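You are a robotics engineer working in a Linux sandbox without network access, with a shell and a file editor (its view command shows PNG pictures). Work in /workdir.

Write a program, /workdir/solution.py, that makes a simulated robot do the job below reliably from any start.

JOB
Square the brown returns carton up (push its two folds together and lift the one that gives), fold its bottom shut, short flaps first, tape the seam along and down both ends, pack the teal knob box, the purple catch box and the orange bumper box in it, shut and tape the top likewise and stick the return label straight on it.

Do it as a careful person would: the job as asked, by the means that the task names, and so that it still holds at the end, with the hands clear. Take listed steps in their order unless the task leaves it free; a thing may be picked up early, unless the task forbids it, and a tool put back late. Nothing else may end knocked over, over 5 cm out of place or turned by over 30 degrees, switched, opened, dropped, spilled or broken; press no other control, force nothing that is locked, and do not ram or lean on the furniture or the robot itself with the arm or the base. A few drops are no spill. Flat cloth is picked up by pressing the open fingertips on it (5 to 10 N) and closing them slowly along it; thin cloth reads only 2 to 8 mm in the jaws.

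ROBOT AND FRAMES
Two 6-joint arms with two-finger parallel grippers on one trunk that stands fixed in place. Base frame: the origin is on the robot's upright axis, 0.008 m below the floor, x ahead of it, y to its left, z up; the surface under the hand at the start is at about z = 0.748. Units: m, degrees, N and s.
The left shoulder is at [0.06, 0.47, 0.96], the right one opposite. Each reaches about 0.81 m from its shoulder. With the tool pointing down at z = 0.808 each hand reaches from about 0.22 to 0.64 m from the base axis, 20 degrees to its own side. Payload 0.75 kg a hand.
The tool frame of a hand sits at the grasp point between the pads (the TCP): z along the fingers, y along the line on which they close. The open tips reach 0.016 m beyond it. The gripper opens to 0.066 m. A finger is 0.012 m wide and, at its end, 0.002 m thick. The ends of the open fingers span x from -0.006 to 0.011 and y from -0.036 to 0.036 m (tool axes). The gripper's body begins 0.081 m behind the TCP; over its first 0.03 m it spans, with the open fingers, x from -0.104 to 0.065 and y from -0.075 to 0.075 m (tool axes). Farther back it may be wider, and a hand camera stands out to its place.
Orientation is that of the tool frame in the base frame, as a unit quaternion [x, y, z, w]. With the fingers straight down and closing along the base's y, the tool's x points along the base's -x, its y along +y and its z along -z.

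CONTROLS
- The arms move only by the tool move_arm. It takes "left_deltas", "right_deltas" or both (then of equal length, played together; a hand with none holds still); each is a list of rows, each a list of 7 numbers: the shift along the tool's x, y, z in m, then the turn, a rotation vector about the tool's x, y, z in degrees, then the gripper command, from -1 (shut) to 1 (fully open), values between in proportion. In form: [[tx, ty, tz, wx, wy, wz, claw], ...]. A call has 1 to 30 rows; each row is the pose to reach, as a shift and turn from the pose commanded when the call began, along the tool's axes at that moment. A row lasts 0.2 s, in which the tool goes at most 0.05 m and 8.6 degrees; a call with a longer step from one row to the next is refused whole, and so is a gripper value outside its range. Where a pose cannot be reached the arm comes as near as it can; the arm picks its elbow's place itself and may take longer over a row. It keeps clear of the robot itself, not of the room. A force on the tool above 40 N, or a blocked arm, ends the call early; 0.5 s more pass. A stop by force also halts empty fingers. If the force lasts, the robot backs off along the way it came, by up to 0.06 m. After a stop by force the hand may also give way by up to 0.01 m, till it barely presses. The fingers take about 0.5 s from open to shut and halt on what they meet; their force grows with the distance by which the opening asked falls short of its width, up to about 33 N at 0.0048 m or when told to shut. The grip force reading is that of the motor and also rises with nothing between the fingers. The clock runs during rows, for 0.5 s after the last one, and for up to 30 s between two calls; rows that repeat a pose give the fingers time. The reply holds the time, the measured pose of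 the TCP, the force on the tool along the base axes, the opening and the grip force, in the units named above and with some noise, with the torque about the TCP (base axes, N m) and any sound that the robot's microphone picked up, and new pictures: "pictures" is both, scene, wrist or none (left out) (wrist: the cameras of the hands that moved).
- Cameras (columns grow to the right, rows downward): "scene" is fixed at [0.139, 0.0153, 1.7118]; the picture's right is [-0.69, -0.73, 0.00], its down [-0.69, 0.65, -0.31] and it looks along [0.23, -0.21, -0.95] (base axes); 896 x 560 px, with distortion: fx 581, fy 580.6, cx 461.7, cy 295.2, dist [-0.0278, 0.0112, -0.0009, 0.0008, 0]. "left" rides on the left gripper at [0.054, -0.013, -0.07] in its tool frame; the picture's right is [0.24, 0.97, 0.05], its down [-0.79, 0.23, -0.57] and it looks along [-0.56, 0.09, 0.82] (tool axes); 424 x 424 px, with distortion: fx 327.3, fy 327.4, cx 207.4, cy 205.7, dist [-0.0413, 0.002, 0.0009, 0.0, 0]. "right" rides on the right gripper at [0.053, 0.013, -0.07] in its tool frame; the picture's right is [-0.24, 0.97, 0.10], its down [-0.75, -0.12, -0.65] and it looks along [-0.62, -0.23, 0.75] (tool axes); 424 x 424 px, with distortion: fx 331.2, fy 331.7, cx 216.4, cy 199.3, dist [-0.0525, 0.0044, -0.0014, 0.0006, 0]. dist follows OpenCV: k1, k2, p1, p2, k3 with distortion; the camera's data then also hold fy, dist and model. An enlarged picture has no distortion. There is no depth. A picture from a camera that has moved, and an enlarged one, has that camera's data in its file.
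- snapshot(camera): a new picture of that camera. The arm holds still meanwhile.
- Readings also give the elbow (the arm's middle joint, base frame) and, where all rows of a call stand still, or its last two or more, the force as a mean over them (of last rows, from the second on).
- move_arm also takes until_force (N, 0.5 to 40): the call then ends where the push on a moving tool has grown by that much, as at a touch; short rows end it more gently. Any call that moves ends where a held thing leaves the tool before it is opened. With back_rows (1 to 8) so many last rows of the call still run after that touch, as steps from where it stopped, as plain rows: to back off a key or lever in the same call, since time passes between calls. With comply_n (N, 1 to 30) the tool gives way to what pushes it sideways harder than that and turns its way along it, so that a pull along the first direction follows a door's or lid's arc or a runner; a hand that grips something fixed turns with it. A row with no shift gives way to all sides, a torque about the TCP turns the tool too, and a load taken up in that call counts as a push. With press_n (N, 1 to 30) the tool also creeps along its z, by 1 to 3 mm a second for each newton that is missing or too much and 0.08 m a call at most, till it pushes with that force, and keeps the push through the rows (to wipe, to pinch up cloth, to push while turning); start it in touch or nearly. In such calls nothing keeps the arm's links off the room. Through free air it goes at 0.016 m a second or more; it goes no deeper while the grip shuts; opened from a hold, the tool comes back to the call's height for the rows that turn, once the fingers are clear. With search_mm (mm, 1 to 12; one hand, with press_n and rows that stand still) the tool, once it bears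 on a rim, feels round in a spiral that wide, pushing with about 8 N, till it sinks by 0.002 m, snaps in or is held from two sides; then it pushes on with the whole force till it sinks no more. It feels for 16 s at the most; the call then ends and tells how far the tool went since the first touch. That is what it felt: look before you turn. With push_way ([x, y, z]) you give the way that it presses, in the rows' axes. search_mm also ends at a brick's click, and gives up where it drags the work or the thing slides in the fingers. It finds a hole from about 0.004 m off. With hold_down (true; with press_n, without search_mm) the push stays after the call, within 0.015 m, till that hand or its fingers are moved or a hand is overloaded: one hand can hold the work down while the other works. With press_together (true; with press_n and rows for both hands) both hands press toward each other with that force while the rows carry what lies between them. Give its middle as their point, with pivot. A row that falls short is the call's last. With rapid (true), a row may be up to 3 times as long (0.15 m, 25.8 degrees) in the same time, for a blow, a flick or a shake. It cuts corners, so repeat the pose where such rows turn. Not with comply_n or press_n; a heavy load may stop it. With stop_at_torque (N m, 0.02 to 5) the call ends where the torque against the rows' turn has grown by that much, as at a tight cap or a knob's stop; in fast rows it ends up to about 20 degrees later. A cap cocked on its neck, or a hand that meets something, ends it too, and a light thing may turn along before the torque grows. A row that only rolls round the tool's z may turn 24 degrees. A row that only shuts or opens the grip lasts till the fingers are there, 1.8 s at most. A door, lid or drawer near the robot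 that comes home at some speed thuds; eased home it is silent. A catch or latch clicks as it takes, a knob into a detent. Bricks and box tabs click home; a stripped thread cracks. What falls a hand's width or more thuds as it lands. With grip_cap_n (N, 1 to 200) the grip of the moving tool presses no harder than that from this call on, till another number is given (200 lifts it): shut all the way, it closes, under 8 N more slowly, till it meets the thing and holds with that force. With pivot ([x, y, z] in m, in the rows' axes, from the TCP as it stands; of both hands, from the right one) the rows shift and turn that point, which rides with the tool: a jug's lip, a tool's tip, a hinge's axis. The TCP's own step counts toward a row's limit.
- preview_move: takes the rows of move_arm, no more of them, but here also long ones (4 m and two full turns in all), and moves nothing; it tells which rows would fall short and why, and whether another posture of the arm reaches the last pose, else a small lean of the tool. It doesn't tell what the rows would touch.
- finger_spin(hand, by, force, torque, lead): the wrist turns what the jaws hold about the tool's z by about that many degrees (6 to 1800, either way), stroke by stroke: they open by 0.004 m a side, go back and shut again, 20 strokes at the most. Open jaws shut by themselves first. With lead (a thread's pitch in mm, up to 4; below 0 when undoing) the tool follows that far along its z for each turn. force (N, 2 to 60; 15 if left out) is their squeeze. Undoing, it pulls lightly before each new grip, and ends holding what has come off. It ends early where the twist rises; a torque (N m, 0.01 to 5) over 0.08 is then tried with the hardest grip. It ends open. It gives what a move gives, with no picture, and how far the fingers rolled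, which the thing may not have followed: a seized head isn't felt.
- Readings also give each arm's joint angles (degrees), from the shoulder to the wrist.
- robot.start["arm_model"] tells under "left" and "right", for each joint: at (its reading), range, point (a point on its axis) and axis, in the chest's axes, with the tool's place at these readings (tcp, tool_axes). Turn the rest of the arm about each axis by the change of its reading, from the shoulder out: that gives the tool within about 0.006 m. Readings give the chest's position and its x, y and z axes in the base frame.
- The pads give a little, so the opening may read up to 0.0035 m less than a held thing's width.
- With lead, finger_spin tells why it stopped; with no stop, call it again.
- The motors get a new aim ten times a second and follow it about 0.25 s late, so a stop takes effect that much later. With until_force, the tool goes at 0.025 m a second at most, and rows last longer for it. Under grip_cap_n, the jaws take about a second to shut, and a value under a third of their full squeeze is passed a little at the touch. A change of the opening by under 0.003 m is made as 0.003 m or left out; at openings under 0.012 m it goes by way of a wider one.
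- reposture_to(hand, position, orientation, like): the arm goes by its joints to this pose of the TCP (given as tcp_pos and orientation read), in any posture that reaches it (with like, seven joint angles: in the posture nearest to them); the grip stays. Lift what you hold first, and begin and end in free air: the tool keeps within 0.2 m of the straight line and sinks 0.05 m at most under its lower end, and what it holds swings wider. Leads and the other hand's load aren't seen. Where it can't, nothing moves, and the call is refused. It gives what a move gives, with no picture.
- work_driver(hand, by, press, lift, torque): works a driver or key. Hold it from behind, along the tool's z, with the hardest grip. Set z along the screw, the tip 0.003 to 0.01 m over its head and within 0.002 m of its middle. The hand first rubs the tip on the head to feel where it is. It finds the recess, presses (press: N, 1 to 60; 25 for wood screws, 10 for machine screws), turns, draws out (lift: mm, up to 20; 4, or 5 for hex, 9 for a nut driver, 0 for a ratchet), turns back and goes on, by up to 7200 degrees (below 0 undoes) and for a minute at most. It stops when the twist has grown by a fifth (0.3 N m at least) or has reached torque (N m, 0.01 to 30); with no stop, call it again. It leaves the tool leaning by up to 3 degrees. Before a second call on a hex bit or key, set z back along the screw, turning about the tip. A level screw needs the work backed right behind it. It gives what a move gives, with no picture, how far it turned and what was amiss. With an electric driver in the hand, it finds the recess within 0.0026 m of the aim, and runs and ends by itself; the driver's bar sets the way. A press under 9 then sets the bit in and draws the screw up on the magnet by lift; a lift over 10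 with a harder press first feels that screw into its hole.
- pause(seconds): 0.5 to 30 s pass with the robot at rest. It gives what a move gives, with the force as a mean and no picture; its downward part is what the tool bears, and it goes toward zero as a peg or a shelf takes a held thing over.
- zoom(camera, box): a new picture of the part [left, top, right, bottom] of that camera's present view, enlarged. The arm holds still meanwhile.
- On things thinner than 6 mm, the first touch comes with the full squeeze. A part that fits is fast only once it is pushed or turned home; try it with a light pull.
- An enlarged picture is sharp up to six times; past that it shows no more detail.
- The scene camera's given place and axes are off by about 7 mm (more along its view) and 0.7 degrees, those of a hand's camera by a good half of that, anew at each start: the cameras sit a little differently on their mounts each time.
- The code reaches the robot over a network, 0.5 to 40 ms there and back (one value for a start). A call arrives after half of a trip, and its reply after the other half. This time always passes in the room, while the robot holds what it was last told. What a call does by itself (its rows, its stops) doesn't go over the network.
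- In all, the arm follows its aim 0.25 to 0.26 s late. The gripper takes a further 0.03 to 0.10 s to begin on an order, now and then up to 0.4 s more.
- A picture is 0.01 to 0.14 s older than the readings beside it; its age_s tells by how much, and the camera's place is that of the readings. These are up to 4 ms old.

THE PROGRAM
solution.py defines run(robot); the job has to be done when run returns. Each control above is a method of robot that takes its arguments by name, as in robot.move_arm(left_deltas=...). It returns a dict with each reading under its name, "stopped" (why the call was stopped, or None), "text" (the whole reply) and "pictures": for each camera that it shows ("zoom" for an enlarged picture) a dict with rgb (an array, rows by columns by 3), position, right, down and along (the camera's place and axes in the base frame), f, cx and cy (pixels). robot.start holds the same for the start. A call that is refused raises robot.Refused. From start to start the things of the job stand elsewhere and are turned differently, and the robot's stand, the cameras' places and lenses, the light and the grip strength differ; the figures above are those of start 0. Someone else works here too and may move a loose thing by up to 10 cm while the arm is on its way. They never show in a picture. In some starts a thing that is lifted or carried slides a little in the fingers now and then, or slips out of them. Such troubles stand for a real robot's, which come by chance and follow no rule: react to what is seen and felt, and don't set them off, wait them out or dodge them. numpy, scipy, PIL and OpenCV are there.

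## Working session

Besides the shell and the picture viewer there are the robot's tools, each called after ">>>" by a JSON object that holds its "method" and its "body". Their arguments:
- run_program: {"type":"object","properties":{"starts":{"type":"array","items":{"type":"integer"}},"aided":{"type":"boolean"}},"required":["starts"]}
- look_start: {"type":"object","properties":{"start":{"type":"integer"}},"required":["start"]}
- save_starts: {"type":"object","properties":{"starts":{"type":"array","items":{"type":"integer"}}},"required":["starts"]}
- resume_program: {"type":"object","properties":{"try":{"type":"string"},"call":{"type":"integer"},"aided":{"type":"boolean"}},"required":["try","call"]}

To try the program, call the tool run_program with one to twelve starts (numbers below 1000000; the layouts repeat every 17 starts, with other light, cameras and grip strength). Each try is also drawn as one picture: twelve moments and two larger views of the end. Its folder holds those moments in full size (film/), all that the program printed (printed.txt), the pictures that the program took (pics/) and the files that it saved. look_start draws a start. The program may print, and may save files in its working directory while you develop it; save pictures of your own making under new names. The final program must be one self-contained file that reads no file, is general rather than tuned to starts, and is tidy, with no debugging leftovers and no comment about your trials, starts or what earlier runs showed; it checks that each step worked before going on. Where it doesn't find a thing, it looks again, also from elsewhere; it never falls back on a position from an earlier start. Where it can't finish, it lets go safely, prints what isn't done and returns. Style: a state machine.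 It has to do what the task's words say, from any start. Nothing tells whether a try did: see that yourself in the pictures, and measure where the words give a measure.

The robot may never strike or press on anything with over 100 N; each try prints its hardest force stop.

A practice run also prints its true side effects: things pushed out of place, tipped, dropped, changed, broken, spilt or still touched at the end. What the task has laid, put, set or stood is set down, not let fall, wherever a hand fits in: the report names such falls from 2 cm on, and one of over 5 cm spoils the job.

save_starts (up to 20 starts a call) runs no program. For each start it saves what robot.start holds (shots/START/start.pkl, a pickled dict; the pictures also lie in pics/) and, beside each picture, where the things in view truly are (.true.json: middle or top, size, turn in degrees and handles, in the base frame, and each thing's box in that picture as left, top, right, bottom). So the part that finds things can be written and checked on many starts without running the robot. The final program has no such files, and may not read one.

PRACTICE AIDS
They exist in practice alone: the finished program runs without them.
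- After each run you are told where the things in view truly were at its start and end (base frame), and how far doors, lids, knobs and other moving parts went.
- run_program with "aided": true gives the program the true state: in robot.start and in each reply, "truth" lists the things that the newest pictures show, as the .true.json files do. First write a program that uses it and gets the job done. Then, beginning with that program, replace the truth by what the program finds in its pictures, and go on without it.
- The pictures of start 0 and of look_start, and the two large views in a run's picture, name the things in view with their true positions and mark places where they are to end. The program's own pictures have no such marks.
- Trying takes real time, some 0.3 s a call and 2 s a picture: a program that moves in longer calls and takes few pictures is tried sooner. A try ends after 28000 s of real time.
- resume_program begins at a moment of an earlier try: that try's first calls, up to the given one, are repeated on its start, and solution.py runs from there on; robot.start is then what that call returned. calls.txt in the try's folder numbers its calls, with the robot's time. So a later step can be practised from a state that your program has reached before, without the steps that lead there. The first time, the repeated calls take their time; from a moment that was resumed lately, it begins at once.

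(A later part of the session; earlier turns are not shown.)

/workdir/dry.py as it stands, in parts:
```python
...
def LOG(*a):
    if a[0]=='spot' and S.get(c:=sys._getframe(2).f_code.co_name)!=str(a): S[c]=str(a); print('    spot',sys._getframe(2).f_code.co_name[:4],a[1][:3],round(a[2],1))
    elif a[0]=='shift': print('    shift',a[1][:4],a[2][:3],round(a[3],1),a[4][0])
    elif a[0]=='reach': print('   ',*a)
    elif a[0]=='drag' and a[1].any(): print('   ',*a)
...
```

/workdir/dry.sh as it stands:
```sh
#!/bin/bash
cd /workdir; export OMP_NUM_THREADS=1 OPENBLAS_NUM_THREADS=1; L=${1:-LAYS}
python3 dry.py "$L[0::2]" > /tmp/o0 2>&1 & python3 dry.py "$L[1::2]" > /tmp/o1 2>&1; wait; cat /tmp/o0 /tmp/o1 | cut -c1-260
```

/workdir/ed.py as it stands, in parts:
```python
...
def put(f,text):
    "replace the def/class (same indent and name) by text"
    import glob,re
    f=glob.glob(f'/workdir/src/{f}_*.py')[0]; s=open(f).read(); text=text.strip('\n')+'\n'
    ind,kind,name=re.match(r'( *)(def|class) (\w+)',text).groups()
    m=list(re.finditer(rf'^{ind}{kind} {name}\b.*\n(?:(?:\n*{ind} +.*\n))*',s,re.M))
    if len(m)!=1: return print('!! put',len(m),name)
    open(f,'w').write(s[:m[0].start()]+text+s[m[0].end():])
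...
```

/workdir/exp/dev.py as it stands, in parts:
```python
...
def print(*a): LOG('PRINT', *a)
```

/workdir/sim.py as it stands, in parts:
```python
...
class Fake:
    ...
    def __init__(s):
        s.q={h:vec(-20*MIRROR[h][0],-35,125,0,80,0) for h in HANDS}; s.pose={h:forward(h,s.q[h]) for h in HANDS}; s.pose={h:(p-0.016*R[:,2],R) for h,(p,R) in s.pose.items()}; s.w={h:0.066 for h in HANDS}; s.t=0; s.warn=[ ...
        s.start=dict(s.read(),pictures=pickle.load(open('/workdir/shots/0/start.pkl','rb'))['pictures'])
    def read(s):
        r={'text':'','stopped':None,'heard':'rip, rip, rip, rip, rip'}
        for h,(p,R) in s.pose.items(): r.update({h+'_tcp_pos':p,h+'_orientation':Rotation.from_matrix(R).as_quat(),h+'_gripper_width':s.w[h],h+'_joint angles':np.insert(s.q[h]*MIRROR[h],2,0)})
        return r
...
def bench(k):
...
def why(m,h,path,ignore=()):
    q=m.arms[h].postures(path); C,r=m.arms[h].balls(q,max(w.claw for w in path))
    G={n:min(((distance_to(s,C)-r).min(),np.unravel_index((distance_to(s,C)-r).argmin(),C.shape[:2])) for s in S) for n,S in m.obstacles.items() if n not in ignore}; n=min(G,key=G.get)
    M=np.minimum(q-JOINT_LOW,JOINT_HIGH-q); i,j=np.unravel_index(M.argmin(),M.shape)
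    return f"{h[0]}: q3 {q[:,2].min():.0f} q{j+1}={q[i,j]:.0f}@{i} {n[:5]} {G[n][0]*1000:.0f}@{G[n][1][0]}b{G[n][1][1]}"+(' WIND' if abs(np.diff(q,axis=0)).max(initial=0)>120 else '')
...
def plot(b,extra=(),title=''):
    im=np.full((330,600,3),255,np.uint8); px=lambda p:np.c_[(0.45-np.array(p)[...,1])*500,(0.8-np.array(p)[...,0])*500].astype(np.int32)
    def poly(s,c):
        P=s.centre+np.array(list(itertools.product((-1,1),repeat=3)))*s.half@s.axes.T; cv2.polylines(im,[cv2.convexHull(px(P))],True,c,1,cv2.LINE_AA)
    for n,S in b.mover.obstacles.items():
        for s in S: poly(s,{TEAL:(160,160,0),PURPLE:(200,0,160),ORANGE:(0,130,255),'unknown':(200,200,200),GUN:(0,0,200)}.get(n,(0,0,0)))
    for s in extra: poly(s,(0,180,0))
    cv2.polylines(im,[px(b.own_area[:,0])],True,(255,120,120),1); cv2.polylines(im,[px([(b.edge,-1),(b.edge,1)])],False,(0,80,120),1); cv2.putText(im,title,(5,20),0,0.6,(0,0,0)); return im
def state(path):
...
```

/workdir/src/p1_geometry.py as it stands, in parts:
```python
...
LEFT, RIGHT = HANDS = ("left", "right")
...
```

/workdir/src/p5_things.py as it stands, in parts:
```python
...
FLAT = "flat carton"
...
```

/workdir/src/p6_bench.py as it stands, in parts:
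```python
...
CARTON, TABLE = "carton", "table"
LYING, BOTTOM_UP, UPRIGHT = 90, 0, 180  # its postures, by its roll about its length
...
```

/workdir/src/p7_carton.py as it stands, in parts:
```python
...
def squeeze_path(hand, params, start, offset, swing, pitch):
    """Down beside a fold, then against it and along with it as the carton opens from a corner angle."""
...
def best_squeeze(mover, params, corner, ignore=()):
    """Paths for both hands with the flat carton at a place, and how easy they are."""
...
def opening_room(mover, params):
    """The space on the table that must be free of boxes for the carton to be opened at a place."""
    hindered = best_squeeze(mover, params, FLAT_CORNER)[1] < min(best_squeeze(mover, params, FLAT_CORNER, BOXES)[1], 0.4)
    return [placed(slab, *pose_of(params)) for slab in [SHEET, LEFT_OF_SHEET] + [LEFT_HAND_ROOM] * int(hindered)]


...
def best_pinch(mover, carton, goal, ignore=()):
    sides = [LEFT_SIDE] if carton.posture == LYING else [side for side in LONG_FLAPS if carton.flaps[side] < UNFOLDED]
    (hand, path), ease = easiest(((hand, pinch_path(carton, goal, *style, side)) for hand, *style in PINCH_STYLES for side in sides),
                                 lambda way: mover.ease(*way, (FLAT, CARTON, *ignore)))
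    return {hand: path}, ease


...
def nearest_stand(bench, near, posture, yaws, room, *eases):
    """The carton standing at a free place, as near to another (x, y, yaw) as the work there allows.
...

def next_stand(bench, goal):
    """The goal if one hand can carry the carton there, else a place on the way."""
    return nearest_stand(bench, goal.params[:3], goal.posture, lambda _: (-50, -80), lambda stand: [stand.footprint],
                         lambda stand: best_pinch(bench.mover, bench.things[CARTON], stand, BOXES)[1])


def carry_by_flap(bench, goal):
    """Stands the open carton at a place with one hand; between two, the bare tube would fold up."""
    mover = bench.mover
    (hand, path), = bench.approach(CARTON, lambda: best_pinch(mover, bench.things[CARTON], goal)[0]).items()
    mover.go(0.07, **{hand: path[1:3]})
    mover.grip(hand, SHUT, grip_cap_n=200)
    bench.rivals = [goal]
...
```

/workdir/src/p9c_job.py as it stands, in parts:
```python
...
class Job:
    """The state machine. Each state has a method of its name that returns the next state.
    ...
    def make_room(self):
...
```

```bash
cd /workdir && cat src/p8_boxes.py src/p9_tape.py src/p9b_label.py dry.py
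```

```text
# ---------------------------------------------------------------- moving and packing the boxes

# A hold on a box: the hand's azimuth from the box's length, its pitch and its lean to the side.
TABLE_HOLDS = [(end, pitch, sway) for sway in (0, 9, -9) for pitch in (90, 70, 55) for end in (0, 180)]
PACKING_HOLDS = [(0, 65, 0), (180, 65, 0)]
SLOT_OFFSET = 0.031


def box_waypoint(box, hold, params=None):
    """The open hand astride a box, a little beyond its middle if it leans."""
    body, = box.model(box.params if params is None else params).slabs
    end, pitch, sway = hold
    local = (body.half[0] - 0.032) * (pitch < 70) * heading(end) + (body.half[2] - 0.015) * Z
    return Waypoint(body.centre + body.axes @ local, body.axes @ aim(end, pitch) @ turn(0, sway), OPEN)


def box_path(box, hold, height, params=None, claw=OPEN):
    astride = box_waypoint(box, hold, params)._replace(claw=claw)
    return [moved(astride, height * Z), moved(astride, 0.03 * Z), astride]


def hold_ease(mover, hand, box, hold, params=None):
    astride = box_waypoint(box, hold, params)
    return min(mover.ease(hand, [astride], (box.name, TABLE, FLAT, "unknown")) + 0.3,
               mover.ease(hand, [moved(astride, 0.02 * Z), moved(astride, 0.08 * Z)], (box.name,)))


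def pick_box(bench, hand, box, choose_hold):
    """Grips a box and lifts it just clear of the others."""
    mover = bench.mover
    bench.approach(box.name, lambda: {hand: box_path(box, choose_hold(), 0.06)})
    hold = choose_hold()
    require(hold_ease(mover, hand, box, hold) > -0.1, f"the {box.name} has come to lie out of the {hand} hand's reach")
    astride, (body,) = box_waypoint(box, hold), box.slabs
    mover.go(0.05, 2, **{hand: [moved(astride, 0.03 * Z), astride]})
    mover.grip(hand, SHUT, 6, grip_cap_n=14)
    centres = body.centre + np.outer((-0.6, 0, 0.6), body.half[0] * body.axes[:, 0])
    local = (centres - astride.place) @ astride.axes
    box.hold = hold
    bench.lift(hand, Cargo(box.name, 2 * body.half[1], 1, np.c_[local, [0.03] * 3], local[1]), 0.048)


def set_box_down(bench, hand, box, params, clear):
    """Lowers the held box from a height to where `params` have it, and rises again."""
    mover = bench.mover
    width = 2 * box.slabs[0].half[1]
    down = box_waypoint(box, box.hold, params)._replace(claw=SHUT)
    mover.check_hold(hand)
    mover.go(0.06, 2, **{hand: [moved(down, clear * Z), down]})
    TRACE(mover, bench, True, down.place)
    mover.grip(hand, claw_for(width + 0.01), 3, grip_cap_n=200)
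    mover.arms[hand].cargo, box.params = EMPTY, params
    bench.note(box.name)
    mover.shift(0.08, **{hand: clear * Z})


def shift_box(bench, box, suits):
    """Moves a box to the nearest free spot that `suits` rates as good."""
    mover = bench.mover
    neighbours = bench.others(box.name)
    pick_ease = {(hand, hold): hold_ease(mover, hand, box, hold) for hold in TABLE_HOLDS for hand in HANDS}
    ways = [way for way, ease in pick_ease.items() if ease > min(max(pick_ease.values()) - 0.3, 0.4)]

    def best_way(params):
        return easiest(ways, lambda way: hold_ease(mover, way[0], box, way[1], params))

    def room(params):
        points = box.model(params).points
        inside = min(cv2.pointPolygonTest(bench.own_area, (float(x), float(y)), True) for x, y, _ in points[-4:])
        return min(1 + inside / 0.03, (points[:, 0].min() - bench.edge) / 0.01,
                   min(distance_to(slab, np.vstack([points, points + 0.042 * Z])).min() for slab in neighbours) / 0.012)

    spots = level_grid((-0.21, -0.3), (0.22, 0.22), 0, 0.015).reshape(-1, 3)
    moves = sorted(((*spot[:2], by, 0, 0) for spot in spots for by in range(-90, 91, 30)),
                   key=lambda move: math.hypot(move[0], move[1], move[2] / 2000))
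    goal, ease = easiest((box.params + move for move in moves), room, suits, lambda params: best_way(params)[1])
    LOG("shift", box.name, goal - box.params, ease, best_way(goal))
    require(ease > 0, f"there is no free spot for the {box.name}")
    hand = best_way(goal)[0][0]
    pick_box(bench, hand, box, lambda: easiest(TABLE_HOLDS, lambda hold: hold_ease(mover, hand, box, hold),
                                               lambda hold: hold_ease(mover, hand, box, hold, goal))[0])
    mover.travel(**{hand: box_path(box, box.hold, 0.048, goal, SHUT)})
    set_box_down(bench, hand, box, goal, 0.048)


def clear_boxes(bench, slabs, names=BOXES):
    """Moves every box named that reaches into the slabs out of them."""
    for name in names:
        box = bench.things[name]

        def suits(params):
            return 0.3 + min(distance_to(slab, box.model(params).points).min() for slab in slabs) / 0.02

        if name in bench.mover.obstacles and suits(box.params) < 0.3:
            shift_box(bench, box, suits)


def put_box_back(bench, hand):
    box = bench.things[bench.mover.arms[hand].cargo.name]
    bench.mover.travel(**{hand: box_path(box, box.hold, 0.048, claw=SHUT)})
    set_box_down(bench, hand, box, box.params, 0.048)


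def slot_for(bench, box, hold):
    """Where a box goes: the first two across the carton's floor, the third on top of them."""
    carton = bench.things[CARTON]
    along = {TEAL: -SLOT_OFFSET, PURPLE: SLOT_OFFSET, ORANGE: 0}[box.name]
    floor = bench.table + 2 * BOARD + 0.003 + (box.name == ORANGE) * 2 * bench.things[TEAL].slabs[0].half[2]
    middle = carton.top(along, HALF_WIDTH - 0.009 - box.slabs[0].half[0])
    return vec(*middle[:2], carton.yaw + 90 - hold[0], floor, box.params[4])


def pack_box(bench, box):
    mover = bench.mover

    def best_hold(params=None):
        return easiest(PACKING_HOLDS, lambda hold: hold_ease(mover, RIGHT, box, hold, params))

    if best_hold()[1] < 0.5:
        shift_box(bench, box, lambda params: best_hold(params)[1])
    pick_box(bench, RIGHT, box, lambda: best_hold()[0])
    hold = box.hold
    clear = bench.things[CARTON].top(up=FLAP + 0.025)[2] - slot_for(bench, box, hold)[3]
    bench.approach(CARTON, lambda: {RIGHT: box_path(box, hold, clear, slot_for(bench, box, hold), SHUT)})
    set_box_down(bench, RIGHT, box, slot_for(bench, box, hold), clear)


# ---------------------------------------------------------------- taping

GUN_WEIGHT = 4.4
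GUN_GRIP = vec(-0.044, -0.017, -0.014)  # where the fingertips take the handle
GUN_HANG = GUN_GRIP - (0.003, 0, 0)  # where they hold it once it hangs
GUN_CREEP = 0.007  # how far it has slid on in them by the time it is laid down
GUN_BALLS = np.array([(x, -0.017, 0, 0.02) for x in (-0.135, -0.1, -0.065, -0.03)]
                     + [(*(GUN_ROLL + 0.028 * heading(way)), 0.032) for way in range(0, 360, 72)]
                     + [(0.11, -0.033, 0, 0.022)] + [(*(GUN_ROLLER + z * Z), 0.015) for z in (-0.016, 0.016)])
WALL = END_FACE + ROLLER_RADIUS
TAPE_DOWN = 0.053
HANDIEST_SPOT = vec(0.345, -0.165, -33)  # x, y and yaw of the carton that suit both arms' reach best

# Lifted by its handle, the gun swings in the fingers until the handle meets the hand's camera.
GUN_IN_HAND = aim(0, 51).T
HELD_GUN = Cargo(GUN, 2 * GUN_HANDLE.half[1], GUN_WEIGHT, np.c_[(GUN_BALLS[:, :3] - GUN_HANG) @ GUN_IN_HAND.T, GUN_BALLS[:, 3]],
                 -GUN_IN_HAND @ GUN_HANG, GUN_IN_HAND @ (GUN_ROLLER - GUN_HANG), GUN_IN_HAND[:, 2])

# A stroke of the roller has stations (along, up, lean) on the way in, on the carton and on the
# way out, the force with which it bears (along, up), the rips that are heard if the tape takes
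# and the spots (along, up) where the tape is then seen.
Stroke = namedtuple("Stroke", "way_in run way_out force rips spots")
UP_FAR_END = Stroke([(WALL + 0.035, -0.03, 0), (WALL + 0.02, -TAPE_DOWN, 0)],
                    [(WALL - 0.01, -TAPE_DOWN, 0), (WALL - 0.01, -0.005, 2)], [(WALL, 0, 3), (WALL, 0.032, 6)],
                    (-6, 0), 2, [(END_FACE + 0.001, up) for up in (-0.015, -0.035)])
FAR_SEAM = Stroke([(0.097, 0.032, 8)], [(0.097, ROLLER_RADIUS, 8), (0.025, ROLLER_RADIUS, 8)], [(0.025, 0.03, 8)],
                  (0, -9), 2, [(along, 0.004) for along in (0.1, 0.08, 0.06, 0.04, 0.02)])
NEAR_SEAM = Stroke([(0.025, 0.03, 40)], [(0.03, ROLLER_RADIUS, 40), (-0.108, ROLLER_RADIUS, 52)], [(-0.112, 0.026, 56)],
                   (0, -10.5), 5, [(-along, 0.004) for along in (0, 0.02, 0.04, 0.06, 0.08, 0.1)])
DOWN_NEAR_END = Stroke([(-WALL - 0.02, 0.022, 56), (-WALL - 0.02, -0.008, 57)],
                       [(0.012 - WALL, -0.008, 58), (0.012 - WALL, -TAPE_DOWN, 58)],
                       [(-WALL - 0.025, -TAPE_DOWN + 0.005, 55), (-WALL - 0.025, 0.02, 48), (-WALL, 0.06, 35)],
                       (5.5, 0), 1, [(-END_FACE - 0.001, up) for up in (-0.015, -0.035)])
FIRST_HALF, SECOND_HALF = [UP_FAR_END, FAR_SEAM], [NEAR_SEAM, DOWN_NEAR_END]
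STROKES = FIRST_HALF + SECOND_HALF


def roller_at(carton, along, up, lean, roller):
    """The hand's waypoint with the roller, given in its axes, at a place on the carton and the gun leaning back."""
    nose = sin(lean) * carton.along - cos(lean) * Z
    axes = np.column_stack([nose, np.cross(nose, carton.across), -carton.across]) @ GUN_IN_HAND.T
    return Waypoint(carton.top(along, 0, up) - axes @ roller, axes, SHUT, bend=1 if lean < 25 else -1)


def roller_path(carton, strokes, roller=HELD_GUN.nose):
    return [roller_at(carton, *station, roller) for stroke in strokes for station in stroke.way_in + stroke.run + stroke.way_out]


def sight_gun(bench):
    """Notes from the latest views how far the gun has swung in the fingers."""
    mover = bench.mover
    place, axes = mover.true_pose(RIGHT)

    def pose(params):
        gun_axes = axes @ GUN_IN_HAND @ to_matrix(np.r_[0, params[1:]])
        return place - gun_axes @ (GUN_HANG + params[0] * Z), gun_axes

    mover.arms[RIGHT].cargo = HELD_GUN._replace(balls=NO_BALLS)
    fitter = Fitter(lambda params: assemble([GUN_SHAPE], *pose(params)), list(map(bench.eyes.correct, bench.views)), bench.others())
    swung, = fitter.search([vec(0, swing, 0) for swing in range(-10, 11)], blur=0.002)
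    fit = fitter.refine(swung, vec(0.003, 2, 1))
    origin, gun_axes = pose(fit * (fitter.support(fit) > 0.25))
    aside = ((origin + gun_axes @ GUN_ROLLER - place) @ axes - HELD_GUN.nose) @ HELD_GUN.upside
    LOG("gun", fit, fitter.support(fit), aside)
    mover.arms[RIGHT].cargo = HELD_GUN._replace(nose=HELD_GUN.nose + aside * HELD_GUN.upside)


def flap_holds(carton):
    """Ways for the open left fingertips to come down on both long flaps and press them shut."""
    for along, pitch in itertools.product((-0.04, -0.055, -0.07), (45, 40, 35)):
        yield [Waypoint(carton.top(along, 0, up), aim(carton.yaw - 12, pitch), claw, -press * Z) for up, claw, press in
               ((0.1, OPEN, 0), (0.045, OPEN, 0), (0.025, 0.6, 5), (0.004, 0.5, 13))]


def side_holds(carton):
    """Ways for the back of a left finger to press on the carton's top edge; its tip would pierce the board."""
    for swing, pitch in itertools.product((52, 47, 42), (19, 22)):
        down = Waypoint(carton.top(-0.02, 0.052, 0.005), aim(carton.yaw - swing, pitch, -90), SHUT, -11 * Z - carton.along)
        yield [moved(down, 0.06 * Z + 0.02 * carton.across), moved(down, 0.01 * Z), down]


def best_left_hold(mover, carton, ways):
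    return easiest(ways(carton), lambda path: mover.ease(LEFT, path, (FLAT, CARTON)))


def work_ease(mover, carton):
    """Rates a place for the standing carton by how easily the hands fold and tape it there."""
    arm = mover.arms[RIGHT]
    cargo, arm.cargo = arm.cargo, EMPTY
    eases = [best_left_hold(mover, carton, ways)[1] for ways in (flap_holds, side_holds)]
    eases += [best_fold(mover, carton, side)[1] for side in (FAR_END, LEFT_SIDE)]
    arm.cargo = HELD_GUN
    eases += [mover.ease(RIGHT, roller_path(carton, half), (CARTON, GUN, *BOXES)) for half in (FIRST_HALF, SECOND_HALF)]
    arm.cargo = cargo
    return min(eases)


def work_spot(bench, posture):
    """The standing carton at a place where the hands can fold and tape it."""
    return nearest_stand(bench, HANDIEST_SPOT, posture, lambda place: [bearing(RIGHT, place) - 80],
                         lambda carton: [carton.footprint], functools.partial(work_ease, bench.mover))


def gun_path(mover, params):
    """From above the gun's handle down to the grip on it."""
    origin, axes = pose_of(params)
    grips = [Waypoint(origin + axes @ GUN_GRIP + GUN_HALF_THICKNESS * Z, aim(params[2] + twist, pitch), 0.5)
             for twist in (0, 6, -6) for pitch in (55, 62, 70, 78)]
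    return easiest(([moved(grip, 0.1 * Z), moved(grip, 0.04 * Z), grip] for grip in grips),
                   lambda path: mover.ease(RIGHT, path, (GUN, TABLE, CARTON)))[0]


def grip_gun(bench):
    mover = bench.mover
    mover.go(0.07, 2, **bench.approach(GUN, lambda: {RIGHT: gun_path(mover, bench.things[GUN].params)}))
    mover.grip(RIGHT, SHUT, 4, grip_cap_n=200)


def lay_gun(bench, params):
    mover = bench.mover
    mover.arms[RIGHT].cargo = EMPTY
    path = gun_path(mover, slid(params, -GUN_CREEP * heading(params[2])))
    mover.arms[RIGHT].cargo = HELD_GUN
    lowering = [moved(path[-1], up * Z)._replace(claw=SHUT) for up in (0.06, 0.01, 0)]
    mover.travel(right=lowering)
    mover.go(0.07, 2, right=lowering)
    mover.arms[RIGHT].cargo, bench.things[GUN].params = EMPTY, params
    bench.note(GUN)
    mover.grip(RIGHT, path[-1].claw)
    mover.go(right=path[::-1])


def roll(bench, stroke):
    """Runs the roller through a stroke; returns how often the tape was heard coming off.

    On an end wall it bears hard enough once the gun twists in the jaws and prises them a little apart.
    """
    mover, carton = bench.mover, bench.things[CARTON]
    force, roller = stroke.force[0] * carton.along + stroke.force[1] * Z, mover.arms[RIGHT].cargo.nose
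    way_in, run, way_out = ([roller_at(carton, *station, roller) for station in part] for part in stroke[:3])

    def miss():
        error = mover.error(RIGHT)
        deeper = -0.003 - error[2] if force[2] else 5 * (prised - mover.opening(RIGHT))
        return deeper * unit(force) - 0.7 * (error @ carton.across) * carton.across

    mover.sounds.clear()
    mover.go(0.06, 0, right=way_in)
    prised = mover.opening(RIGHT) + 0.0016
    mover.go(0.06, 0, right=run[:1])
    off = mover.bear(RIGHT, force, miss)
    TRACE(mover, bench, True, carton.top())
    require(off[2] > -0.02, "the roller has missed the carton")
    mover.go(0.015, 1, right=[moved(waypoint, off)._replace(force=force) for waypoint in run])
    TRACE(mover, bench, True, carton.top())
    mover.check_hold(RIGHT)
    mover.go(0.06, 0, right=way_out)
    return mover.sounds.count("rip")


def tape_seam(bench, strokes):
    """Makes the strokes while the left hand holds the carton, and strikes each one off their list."""
    mover = bench.mover
    mover.travel(right=roller_path(bench.things[CARTON], strokes[:1]))
    ways = flap_holds if strokes[0] in FIRST_HALF else side_holds
    hold = bench.approach(CARTON, lambda: {LEFT: best_left_hold(mover, bench.things[CARTON], ways)[0]})[LEFT]
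    sight_gun(bench)
    mover.go(0.05, 2, left=hold)
    require(mover.error(LEFT)[2] < 0.008, "the long flaps do not go down")
    bench.rivals = [bench.things[CARTON]]
    bench.note(CARTON, bench.things[CARTON].with_flaps(LONG_FLAPS, 90))
    bench.glance(CARTON, [LEFT])
    for stroke in strokes.copy():
        if stroke is NEAR_SEAM and ways is flap_holds:
            lifted, hold = moved(hold[-1], 0.04 * Z), best_left_hold(mover, bench.things[CARTON], side_holds)[0]
            mover.go(0.08, left=[lifted, *hold])
            mover.change_wrist(RIGHT, roller_path(bench.things[CARTON], SECOND_HALF, mover.arms[RIGHT].cargo.nose))
        rips = roll(bench, stroke)
        LOG("rips", rips)
        if rips < stroke.rips:
            mover.go(0.06, 0, right=roller_path(bench.things[CARTON], [stroke])[:1])
            bench.glance(CARTON, [LEFT])
            rips += roll(bench, stroke)
            LOG("rips", rips)
        carton = bench.things[CARTON]
        if stroke is FAR_SEAM and not carton.taped:
            require(rips >= stroke.rips, "the tape has not taken")
            bench.note(CARTON, Carton(carton.posture, carton.params, taped=True))
        strokes.pop(0)
    mover.go(0.08, left=hold[::-1])
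    bench.rivals = []


def tape_seen(carton, view, along, up):
    """Whether a view shows the carton more orange at a spot on the seam's line than to its sides."""
    spot = carton.top(along, 0, up)
    points = spot + np.multiply.outer([(-0.013, -0.006, 0.006, 0.013), (-0.055, -0.043, 0.043, 0.055)], carton.across)
    seen = view.sees(points, carton.slabs)
    if not seen.any(1).all() or unit(view.place - spot) @ (Z if up > 0 else np.sign(along) * carton.along) < 0.3:
        return False
    tone = np.log(sample(view.rgb, view.project(points)) + 10.0)
    tape, board = (np.median(tints[shown]) for tints, shown in zip(tone[..., 0] - tone[..., 2], seen))
    SPOT(round(tape - board, 2))
    return tape - board > 0.25


def missing_strokes(bench):
    """Looks at the seam and at both ends; returns the strokes from the first to the last that has left no tape."""
    views = []
    for aside in (0, -20, 20):
        carton = bench.things[CARTON]
        for hand, end, swing in ((RIGHT, 1, -55), (LEFT, -1, 15)):
            bench.watch(carton.top(end * END_FACE), [hand], swing + aside, end * carton.along)
        carton = bench.look(CARTON)
        views += bench.views
        bare = [index for index, stroke in enumerate(STROKES) for spot in stroke.spots
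                if not any(tape_seen(carton, view, *spot) for view in views)]
        LOG("bare", bare, SPOT())
        if not bare:
            return []
    return STROKES[bare[0]:bare[-1] + 1]
# ---------------------------------------------------------------- the label

LABEL_GRIP = vec(-0.046, 0.026, 0)  # from its middle: the corner that overhangs the feeder
LABEL_ASIDE = 0.025  # from the seam to its middle, once it is stuck on
LABEL_IN_HAND = aim(-50, 0, 90).T
LABEL_DROOP = 38


def label_outline(params):
    """The label: x, y, yaw and z of the corner that is gripped, and how steeply its far end droops."""
    strips = LABEL_HALF[0] / 3 * turn(1, params[4] * (1 - np.linspace(1, 0, 6) ** 3))[..., 0]
    spine, side = np.cumsum([-LABEL_HALF[0] * X - LABEL_GRIP, *strips], axis=0), LABEL_HALF[1] * Y
    ends = [line_outline(end - side, end + side, 8) for end in spine[::6]]
    sides = [line_outline(start + by, end + by, 2) for start, end in zip(spine, spine[1:]) for by in (-side, side)]
    return assemble(ends + sides, *pose_of(params))


LABEL_POINTS = label_outline(vec(0, 0, 0, 0, LABEL_DROOP)).points[::3] @ LABEL_IN_HAND.T
HELD_LABEL = Cargo(LABEL, 0, 0, np.c_[LABEL_POINTS, np.zeros(len(LABEL_POINTS))], upside=LABEL_IN_HAND[:, 2])


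def sighted_label(bench, up, droop):
    """The label's parameters in the latest views, if they show it about so high over its place on the carton."""
    carton = bench.things[CARTON]
    x, y, z = label_hold(carton, up).place
    fitter = Fitter(label_outline, bench.views)
    fit = fitter.locate([vec(x, y, carton.yaw, z, share * droop) for share in (0.7, 1, 1.3)],
                        vec(0.01, 0.01, 4, droop / 10000, droop / 4), 0.021, range(-24, 25, 3), 0.003, 2)
    LOG("label", fit - (x, y, carton.yaw, z, 0), fitter.support(fit))
    return fit if fitter.support(fit) > 0.35 else None


def label_hold(carton, up):
    """The left hand with the label over its place."""
    return Waypoint(carton.top(*(LABEL_GRIP + (0, LABEL_ASIDE, up))), carton.axes @ LABEL_IN_HAND.T, SHUT)


def label_path(bench, swing, pitch):
    """The left fingers slide over the label's free corner, lift it off the feeder and bring it over the carton."""
    origin, axes = bench.things[LABEL].pose
    grip = Waypoint(origin + axes @ LABEL_GRIP + LABEL_HEIGHT * Z, axes @ aim(swing - 50, pitch, 90), -0.2)
    back, over = -0.03 * axes @ heading(swing - 50), label_hold(bench.things[CARTON], 0.085)
    return [moved(grip, 1.5 * back + 0.08 * Z), moved(grip, back), grip,
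            moved(grip, 0.125 * Z - 0.03 * axes[:, 0])._replace(claw=SHUT), over._replace(axes=turn(2, swing) @ over.axes)]


def take_label(bench):
    mover = bench.mover
    path = bench.approach(LABEL, lambda: {LEFT: easiest(
        (label_path(bench, swing, pitch) for pitch in (25, 32) for swing in (0, -10, 10)),
        lambda path: mover.ease(LEFT, path, (LABEL, "unknown")))[0]})[LEFT]
    mover.go(0.05, 2, left=path[:3])
    mover.grip(LEFT, SHUT, 3, grip_cap_n=200)
    mover.go(0.035, left=path[3:4])
    mover.arms[LEFT].cargo = HELD_LABEL
    TRACE(mover, bench, True, mover.arms[LEFT].pose[0])
    mover.go(0.08, left=path[4:])


def stick_label(bench):
    """The left hand lays the label on the carton, and lets go while the right fingertips hold its far end down."""
    mover = bench.mover
    mover.travel(left=[label_hold(bench.things[CARTON], 0.085)])
    for aside in (-30, 0, -55):
        bench.watch(bench.things[CARTON].top(), [RIGHT], aside)
        carton = bench.look(CARTON, [RIGHT])
        if (hanging := sighted_label(bench, 0.085, LABEL_DROOP)) is not None:
            break
        mover.travel(left=[label_hold(carton, 0.085)])
    else:
        mover.arms[LEFT].cargo = EMPTY
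        raise Setback("the label is not in the fingers")
    held, turned = mover.arms[LEFT].waypoint, turn(2, carton.yaw - hanging[2])
    low = Waypoint(label_hold(carton, 0.022).place + turned @ (held.place - pose_of(hanging)[0]) * (1, 1, 0), turned @ held.axes, SHUT)
    press = Waypoint(carton.top(0.038, LABEL_ASIDE - 0.01, 0.004), aim(carton.yaw + 110, 50), -0.4, -5 * Z)
    mover.travel(right=[moved(press, 0.08 * Z - 0.08 * carton.across)])
    mover.go(0.04, 2, left=[moved(low, 0.06 * Z), low])
    TRACE(mover, bench, True, carton.top())
    mover.go(0.05, 2, right=[moved(press, 0.03 * Z), moved(press, 0.005 * Z), press])
    TRACE(mover, bench, True, carton.top())
    mover.grip(LEFT, -0.5)
    mover.arms[LEFT].cargo = EMPTY
    mover.shift(0.04, left=-0.04 * low.axes[:, 2])
    mover.shift(left=0.08 * Z + 0.08 * carton.across)
    mover.shift(0.05, right=0.04 * Z)


def label_on_carton(bench):
    """Looks where the label lies on the carton."""
    for aside in (0, -20, 20):
        bench.watch(bench.things[CARTON].top(), aside=aside)
        bench.look(CARTON)
        if (params := sighted_label(bench, 0.002, 0)) is not None:
            return params
    raise Setback("the label is not on the carton")


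def rub_label(bench):
    """Presses the label down from end to end; returns by how many degrees it is askew."""
    corner, axes = pose_of(label_on_carton(bench))
    path = []
    for along in np.linspace(5, -5, 6) / 6 * LABEL_HALF[0]:
        hand = axes @ aim(0, 90)
        press = Waypoint(corner + axes @ (along * X - LABEL_GRIP) - hand @ PAD_MIDDLE, hand, 0.4, -7 * Z)
        path += [moved(press, 0.012 * Z), moved(press, NOUGHT), press, press, press, moved(press, 0.012 * Z)]
    path = [moved(path[0], 0.04 * Z), *path, moved(path[-1], 0.04 * Z)]
    bench.mover.travel(right=path)
    bench.mover.go(0.05, right=path)
    return wrap(label_on_carton(bench)[2] - bench.things[CARTON].yaw)


# dry.py k0 step [STOP]: kinematic dry run of the whole job
exec(open('/workdir/sim.py').read())
import traceback
S={}; W={}; IM=[]
def SPOT(*a): pass
def LOG(*a):
    if a[0]=='spot' and S.get(c:=sys._getframe(2).f_code.co_name)!=str(a): S[c]=str(a); print('    spot',sys._getframe(2).f_code.co_name[:4],a[1][:3],round(a[2],1))
    elif a[0]=='shift': print('    shift',a[1][:4],a[2][:3],round(a[3],1),a[4][0])
    elif a[0]=='reach': print('   ',*a)
    elif a[0]=='drag' and a[1].any(): print('   ',*a)
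def sighted_grip(b,g): return g
_go=Mover.go
def go(m,speed=0.12,hold=1,**P):
    for h,p in P.items():
        ig=(FLAT,TABLE,CARTON,'unknown')+{'TAKE_GUN':(GUN,),'RETURN_GUN':(GUN,),'TAKE_LABEL':(LABEL,),'PACK':BOXES,'MAKE_ROOM':BOXES,'SET_IN_PLACE':BOXES}.get(state.name,())
        e=m.ease(h,p,ig)
        if e<W.get(h,(0.25,))[0]: W[h]=(e,why(m,h,p,ig))
    _go(m,speed,hold,**P)
Mover.go=go
for k in (eval(sys.argv[1]) if len(sys.argv)>1 else LAYS):
    b=bench(k); job=Job.__new__(Job); job.__init__(Fake()); job.mover,job.bench=b.mover,b; r=b.mover.robot; state=State.MAKE_ROOM; print('LAYOUT',k); W.clear(); t0=time.time(); n=0
    try:
        while state!=State.DONE:
            t=time.time(); new=getattr(job,state.name.lower())()
            r.warn+=[w[1] for w in W.values()]; W.clear()
            if r.warn or time.time()-t>15: print('   ',state.name,r.warn,round(time.time()-t)); r.warn=[]
            state=new; n+=1; assert n<40
    except Exception as e: print('    FAIL',state.name,r.warn,' < '.join(f.name+':'+str(f.lineno) for f in traceback.extract_tb(e.__traceback__)[:0:-1]),repr(e))
    IM.append(plot(b,title=f'{k} {state.name}'))
    cv2.imwrite(f'v/lay{k}.png',IM[-1])
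    print('    robot s',round(r.t),'cpu',round(time.time()-t0))
```

```bash
cd /workdir && echo "def sight_gun(b): pass" >> sim.py && cat > _e.py <<'EOF'
from ed import *
put('p7','''def next_stand(bench, goal):
    """The goal if one hand can carry the carton there, else a place on the way."""
    def ease(carton, stand):
        return best_pinch(bench.mover, carton, stand, BOXES)[1]

    carton = bench.things[CARTON]
    LOG("pinch", ease(carton, goal))
    if ease(carton, goal) > (0.45 if carton.posture == LYING else 0.1):
        return goal
    return nearest_stand(bench, goal.params[:3], goal.posture, lambda _: (-50, -80), lambda stand: [stand.footprint],
                         functools.partial(ease, carton), lambda stand: ease(stand, goal) + 0.4)
''')
EOF
sed -i "s/elif a\[0\]=='reach'/elif a[0] in ('reach','pinch')/" dry.py; ./B DONE && time ./dry.sh '[15,5,13,3]'
```

```text
built
LAYOUT 15
    drag [-0.015  0.003]
    shift teal [0.03  0.045 0.   ] 0.1 ('right', (0, 90, 0))
    OPEN_UP ['l: q3 71 q2=53@0 teal  -3@3b3'] 0
    SQUARE ['l: q3 73 q2=51@0 teal  -0@0b2'] 0
    spot work [  0.33  -0.2  -35.  ] 0.6
    pinch 0.42351378707832305
    spot next [  0.39  -0.2  -50.  ] 0.4
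    spot turn [  0.375  -0.29  -80.   ] 0.5
    shift teal [ -0.06    0.015 -60.   ] 0.0 ('right', (180, 90, 0))
    SET_IN_PLACE [] 28
    pinch 1
    spot turn [  0.375  -0.2   -80.   ] 0.5
    shift purp [0.045 0.    0.   ] 0.2 ('left', (180, 70, -9))
    SET_IN_PLACE ['l: q3 95 q2=38@1 retur -10@0b18'] 7
    spot turn [  0.375  -0.215 -80.   ] 0.6
    spot work [  0.375  -0.17  -36.397] 0.6
    pinch 1
    shift teal [  0.06   0.06 -30.  ] 0.7 ('left', (180, 90, -9))
    shift purp [ -0.045   0.    -60.   ] 0.6 ('left', (180, 70, -9))
    PACK ['l: q3 95 q2=38@1 retur -0@1b2'] 1
    shift oran [0.03 0.   0.  ] 0.9 ('left', (0, 90, -9))
    PACK ['l: q3 61 q6=-169@0 shoul -0@1b3'] 1
    FAIL FOLD_LONG []  AssertionError()
    robot s 851 cpu 52
LAYOUT 13
    drag [-0.015  0.003]
    shift oran [ 0.03   0.015 30.   ] 0.6 ('left', (0, 90, 0))
    OPEN_UP ['l: q3 68 q2=54@0 orang -1@0b2'] 0
    SQUARE ['l: q3 69 q2=53@0 orang 2@0b2'] 0
    spot work [  0.405  -0.17  -38.991] 0.6
    pinch -0.3323494025960206
    spot next [  0.405  -0.23  -50.   ] 0.6
    spot turn [  0.465  -0.185 -55.   ] 0.6
    pinch 1
    pinch 1
    shift teal [-0.045 -0.045 60.   ] 0.3 ('left', (180, 90, 0))
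    shift purp [-0.165  0.015  0.   ] 0.5 ('left', (180, 70, -9))
    PACK ['l: q3 74 q2=48@1 retur -0@1b2'] 8
    shift oran [-0.015  0.    30.   ] 0.7 ('left', (0, 90, 0))
    FAIL FOLD_LONG []  AssertionError()
    robot s 804 cpu 30
LAYOUT 5
    drag [-0.049  0.009]
    shift purp [-0.03  0.03 30.  ] 0.6 ('right', (0, 55, 9))
    OPEN_UP ['l: q3 47 q2=68@0 teal  -4@0b11'] 0
    SQUARE ['l: q3 51 q2=65@0 teal  -2@0b11'] 0
    spot work [  0.36  -0.23 -41.34] 0.6
    pinch 0.9630611369272913
    spot turn [  0.42   -0.245 -67.   ] 0.5
    shift teal [ 0.12  -0.015  0.   ] 0.6 ('right', (0, 70, 0))
    spot turn [  0.375  -0.26  -80.   ] 0.6
    spot work [  0.36  -0.17 -35.  ] 0.6
    pinch 1
    shift teal [ 0.12  -0.165 90.   ] 1 ('right', (0, 70, 9))
    FAIL PACK [] require:22 < pick_box:33 < shift_box:80 < pack_box:120 < pack:192 Setback("the teal knob box has come to lie out of the right hand's reach")
    robot s 546 cpu 17
LAYOUT 3
    drag [-0.019  0.023]
    shift purp [  0.015   0.045 -60.   ] 0.6 ('left', (0, 70, 0))
    spot work [  0.345  -0.165 -33.   ] 0.6
    pinch 0.7254440095089004
    spot turn [  0.375  -0.2   -80.   ] 0.6
    spot work [  0.36  -0.17 -35.  ] 0.6
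    pinch 1
    shift teal [ -0.015  -0.03  -60.   ] 0.8 ('left', (0, 90, 0))
    shift purp [-0.045 -0.075 60.   ] 0.6 ('left', (0, 90, 0))
    shift oran [-0.03  -0.105 60.   ] 0.7 ('left', (0, 90, 0))
    FAIL SET_IN_PLACE []  AssertionError()
    robot s 818 cpu 21
real	1m23.667s
user	2m2.532s
sys	0m0.372s
```

```bash
cd /workdir && sed -i 's/assert n<40/assert n<80/' dry.py && python3 - <<'EOF'
s=open('dry.py').read()
s=s.replace("            state=new; n+=1","            if state.name in('MAKE_ROOM','SET_IN_PLACE') and (not IM or (plot(b)[30:]!=IM[-1][30:]).mean()>0.01): IM.append(plot(b,title=f'{k} {state.name} {job.to_do[0]}'))\n            state=new; n+=1")
s=s.replace("t0=time.time(); n=0","t0=time.time(); n=0; IM=[plot(b,title=f'{k}')]")
s=s.replace("cv2.imwrite(f'v/lay{k}.png',IM[-1])","IM=IM[:9]; IM+=[IM[0]*0+255]*(-len(IM)%3); cv2.imwrite(f'v/lay{k}.png',np.vstack([np.hstack([i[:,60:520] for i in IM[j:j+3]]) for j in range(0,len(IM),3)]))")
open('dry.py','w').write(s)
EOF
./dry.sh '[15,5]' | grep -v "spot \|drag\|shift\|pinch"
```

```text
LAYOUT 15
    OPEN_UP ['l: q3 71 q2=53@0 teal  -3@3b3'] 0
    SQUARE ['l: q3 73 q2=51@0 teal  -0@0b2'] 0
    SET_IN_PLACE [] 24
    SET_IN_PLACE ['l: q3 95 q2=38@1 retur -10@0b18'] 7
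    PACK ['l: q3 95 q2=38@1 retur -0@1b2'] 1
    PACK ['l: q3 61 q6=-169@0 shoul -0@1b3'] 1
    TAPE ['l: q3 66 q2=51@3 orang 4@3b0 WIND'] 1
    robot s 1093 cpu 48
LAYOUT 5
    OPEN_UP ['l: q3 47 q2=68@0 teal  -4@0b11'] 0
    SQUARE ['l: q3 51 q2=65@0 teal  -2@0b11'] 0
    robot s 546 cpu 15
```

View /workdir/v/lay5.png

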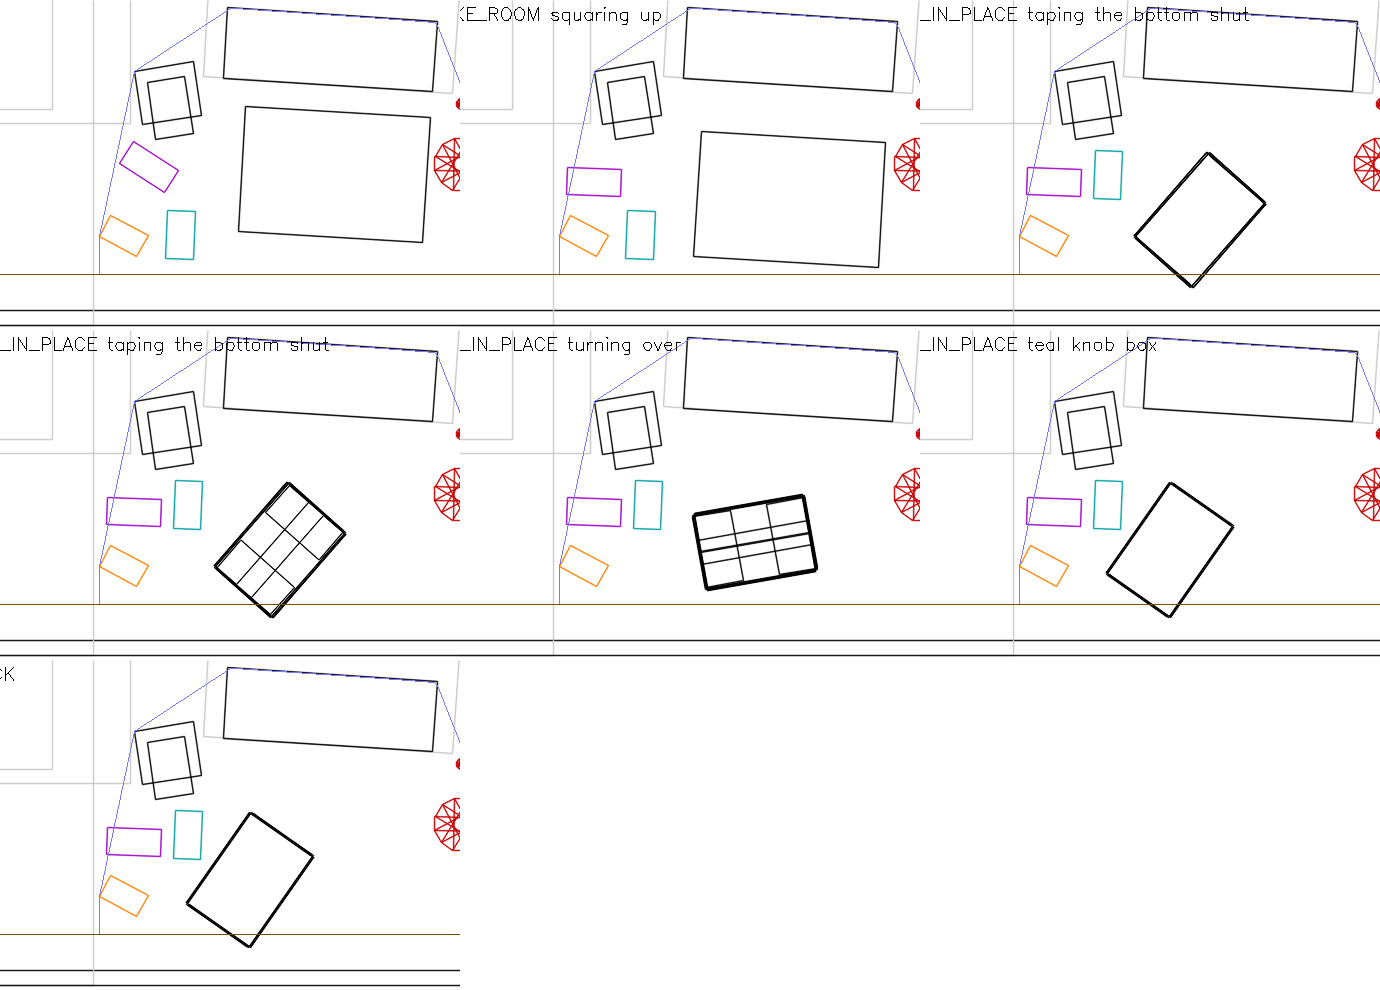

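View /workdir/v/lay15.png

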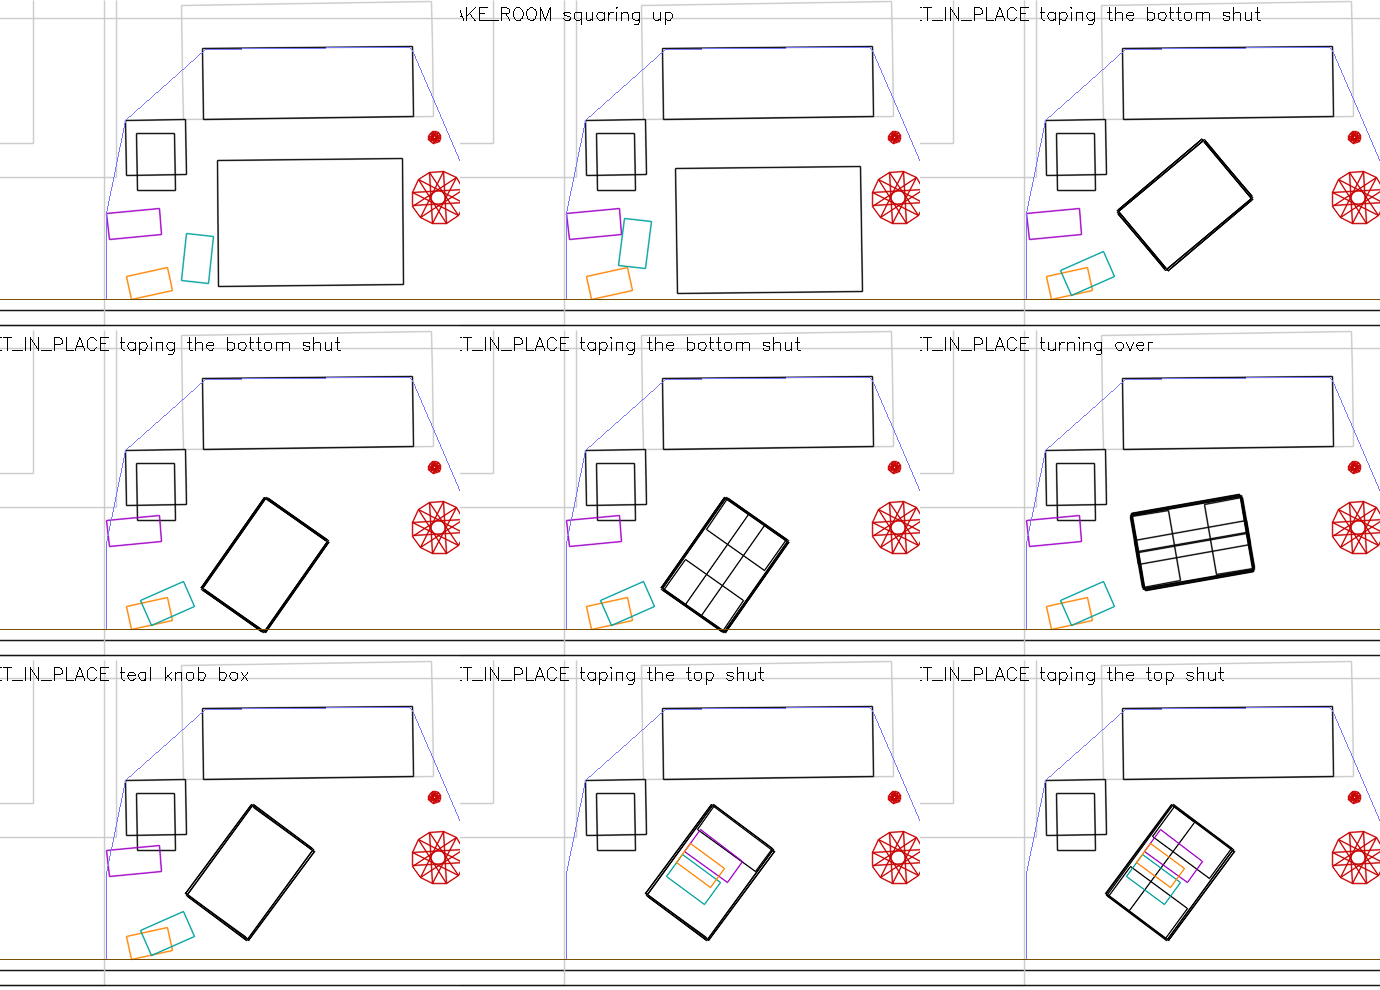

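```bash
cd /workdir && python3 ed.py distance_to arm_balls level_grid && cat > /tmp/t.py <<'EOF'
exec(open('/workdir/sim.py').read())
def LOG(*a): pass
for k in (13,5):
    b=bench(k); job=Job.__new__(Job); job.__init__(Fake()); job.mover,job.bench=b.mover,b; job.make_room(); m=b.mover; P=b.things[FLAT].params
    print(k,P,b.edge,len(opening_room(m,P)),best_squeeze(m,P,2,BOXES)[1],[ (n[:3],b.things[n].params[:3].round(3)) for n in BOXES])
    for st in itertools.product((0,-.02,.02),(0,15),(52,62)):
        p=squeeze_path(LEFT,P,2,*st)[2::3]; print(st,why(m,LEFT,p,(FLAT,CARTON,TABLE)))
EOF
python3 /tmp/t.py
```

```text
def distance_to(slab, points):
    """Signed distance from points to a slab."""
    beyond = np.abs((points - slab.centre) @ slab.axes) - slab.half
    return np.linalg.norm(np.maximum(beyond, 0), axis=-1) + np.minimum(beyond.max(-1), 0)

def arm_balls(hand, q, claw, cargo=NO_BALLS):
    """Centres and radii of balls that cover an arm and what it holds."""
    elbow, wrist, _, axes = chain(hand, q)
    elbow, wrist = elbow[..., None, :], wrist[..., None, :]
    local = np.vstack([hand_balls(claw), cargo])
    share = np.linspace(0, 0.85, 6)[:, None]
    centres = [wrist + (local[:, :3] + HAND_LENGTH * Z) @ np.swapaxes(axes, -1, -2),
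               elbow + share * (wrist - elbow), elbow + share * (SHOULDER[hand] - elbow)]
    return np.concatenate(centres, -2), np.r_[local[:, 3], [0.042] * 6, [0.06] * 6]

def level_grid(low, high, height, step):
    """Points of a level rectangle: x grows down the rows and y along the columns."""
    x, y = np.meshgrid(np.arange(low[0], high[0], step), np.arange(low[1], high[1], step), indexing="ij")
    return np.dstack([x, y, np.full_like(x, height)])

13 [  0.415  -0.13  -94.878   0.737   1.   ] 0.29200000000000004 3 0.9112047885674467 [('tea', array([ 0.383,  0.149, 15.034])), ('pur', array([ 0.495,  0.078, 84.584])), ('ora', array([  0.405,   0.059, 176.283]))]
(0, 0, 52) l: q3 73 q2=54@1 orang -9@0b2
(0, 0, 62) l: q3 66 q2=55@1 orang -2@0b2
(0, 15, 52) l: q3 81 q2=50@1 orang -8@0b2
(0, 15, 62) l: q3 73 q2=52@1 orang -1@0b2
(-0.02, 0, 52) l: q3 79 q2=51@1 orang -10@0b2
(-0.02, 0, 62) l: q3 72 q2=52@1 orang -3@0b2
(-0.02, 15, 52) l: q3 86 q2=48@1 orang -9@0b2
(-0.02, 15, 62) l: q3 78 q2=49@1 orang -2@0b2
(0.02, 0, 52) l: q3 67 q2=57@1 orang -8@0b2
(0.02, 0, 62) l: q3 59 q2=58@1 orang -1@0b2
(0.02, 15, 52) l: q3 76 q2=53@1 orang -8@0b2
(0.02, 15, 62) l: q3 67 q2=55@1 orang -1@0b2
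5 [  0.406  -0.255 -93.407   0.738   1.   ] 0.252 3 0.5381194923552117 [('tea', array([ 0.329, -0.031, -2.421])), ('pur', array([ 0.436,  0.062, 87.566])), ('ora', array([ 0.328,  0.082, 61.369]))]
(0, 0, 52) l: q3 24 q3=24@1 retur 4@3b17
(0, 0, 62) l: q3 11 q3=11@0 teal  15@1b3
(0, 15, 52) l: q3 42 q2=69@1 teal  -7@1b11
(0, 15, 62) l: q3 11 q3=11@0 teal  8@1b11
(-0.02, 0, 52) l: q3 38 q3=38@1 teal  -1@1b11
(-0.02, 0, 62) l: q3 11 q3=11@0 teal  10@1b11
(-0.02, 15, 52) l: q3 49 q2=65@1 teal  -12@1b11
(-0.02, 15, 62) l: q3 26 q3=26@1 teal  5@1b11
(0.02, 0, 52) l: q3 11 q3=11@0 retur 0@3b17
(0.02, 0, 62) l: q3 11 q3=11@0 retur 17@3b17
(0.02, 15, 52) l: q3 31 q3=31@1 retur 4@3b17
(0.02, 15, 62) l: q3 11 q3=11@0 teal  15@1b11
```

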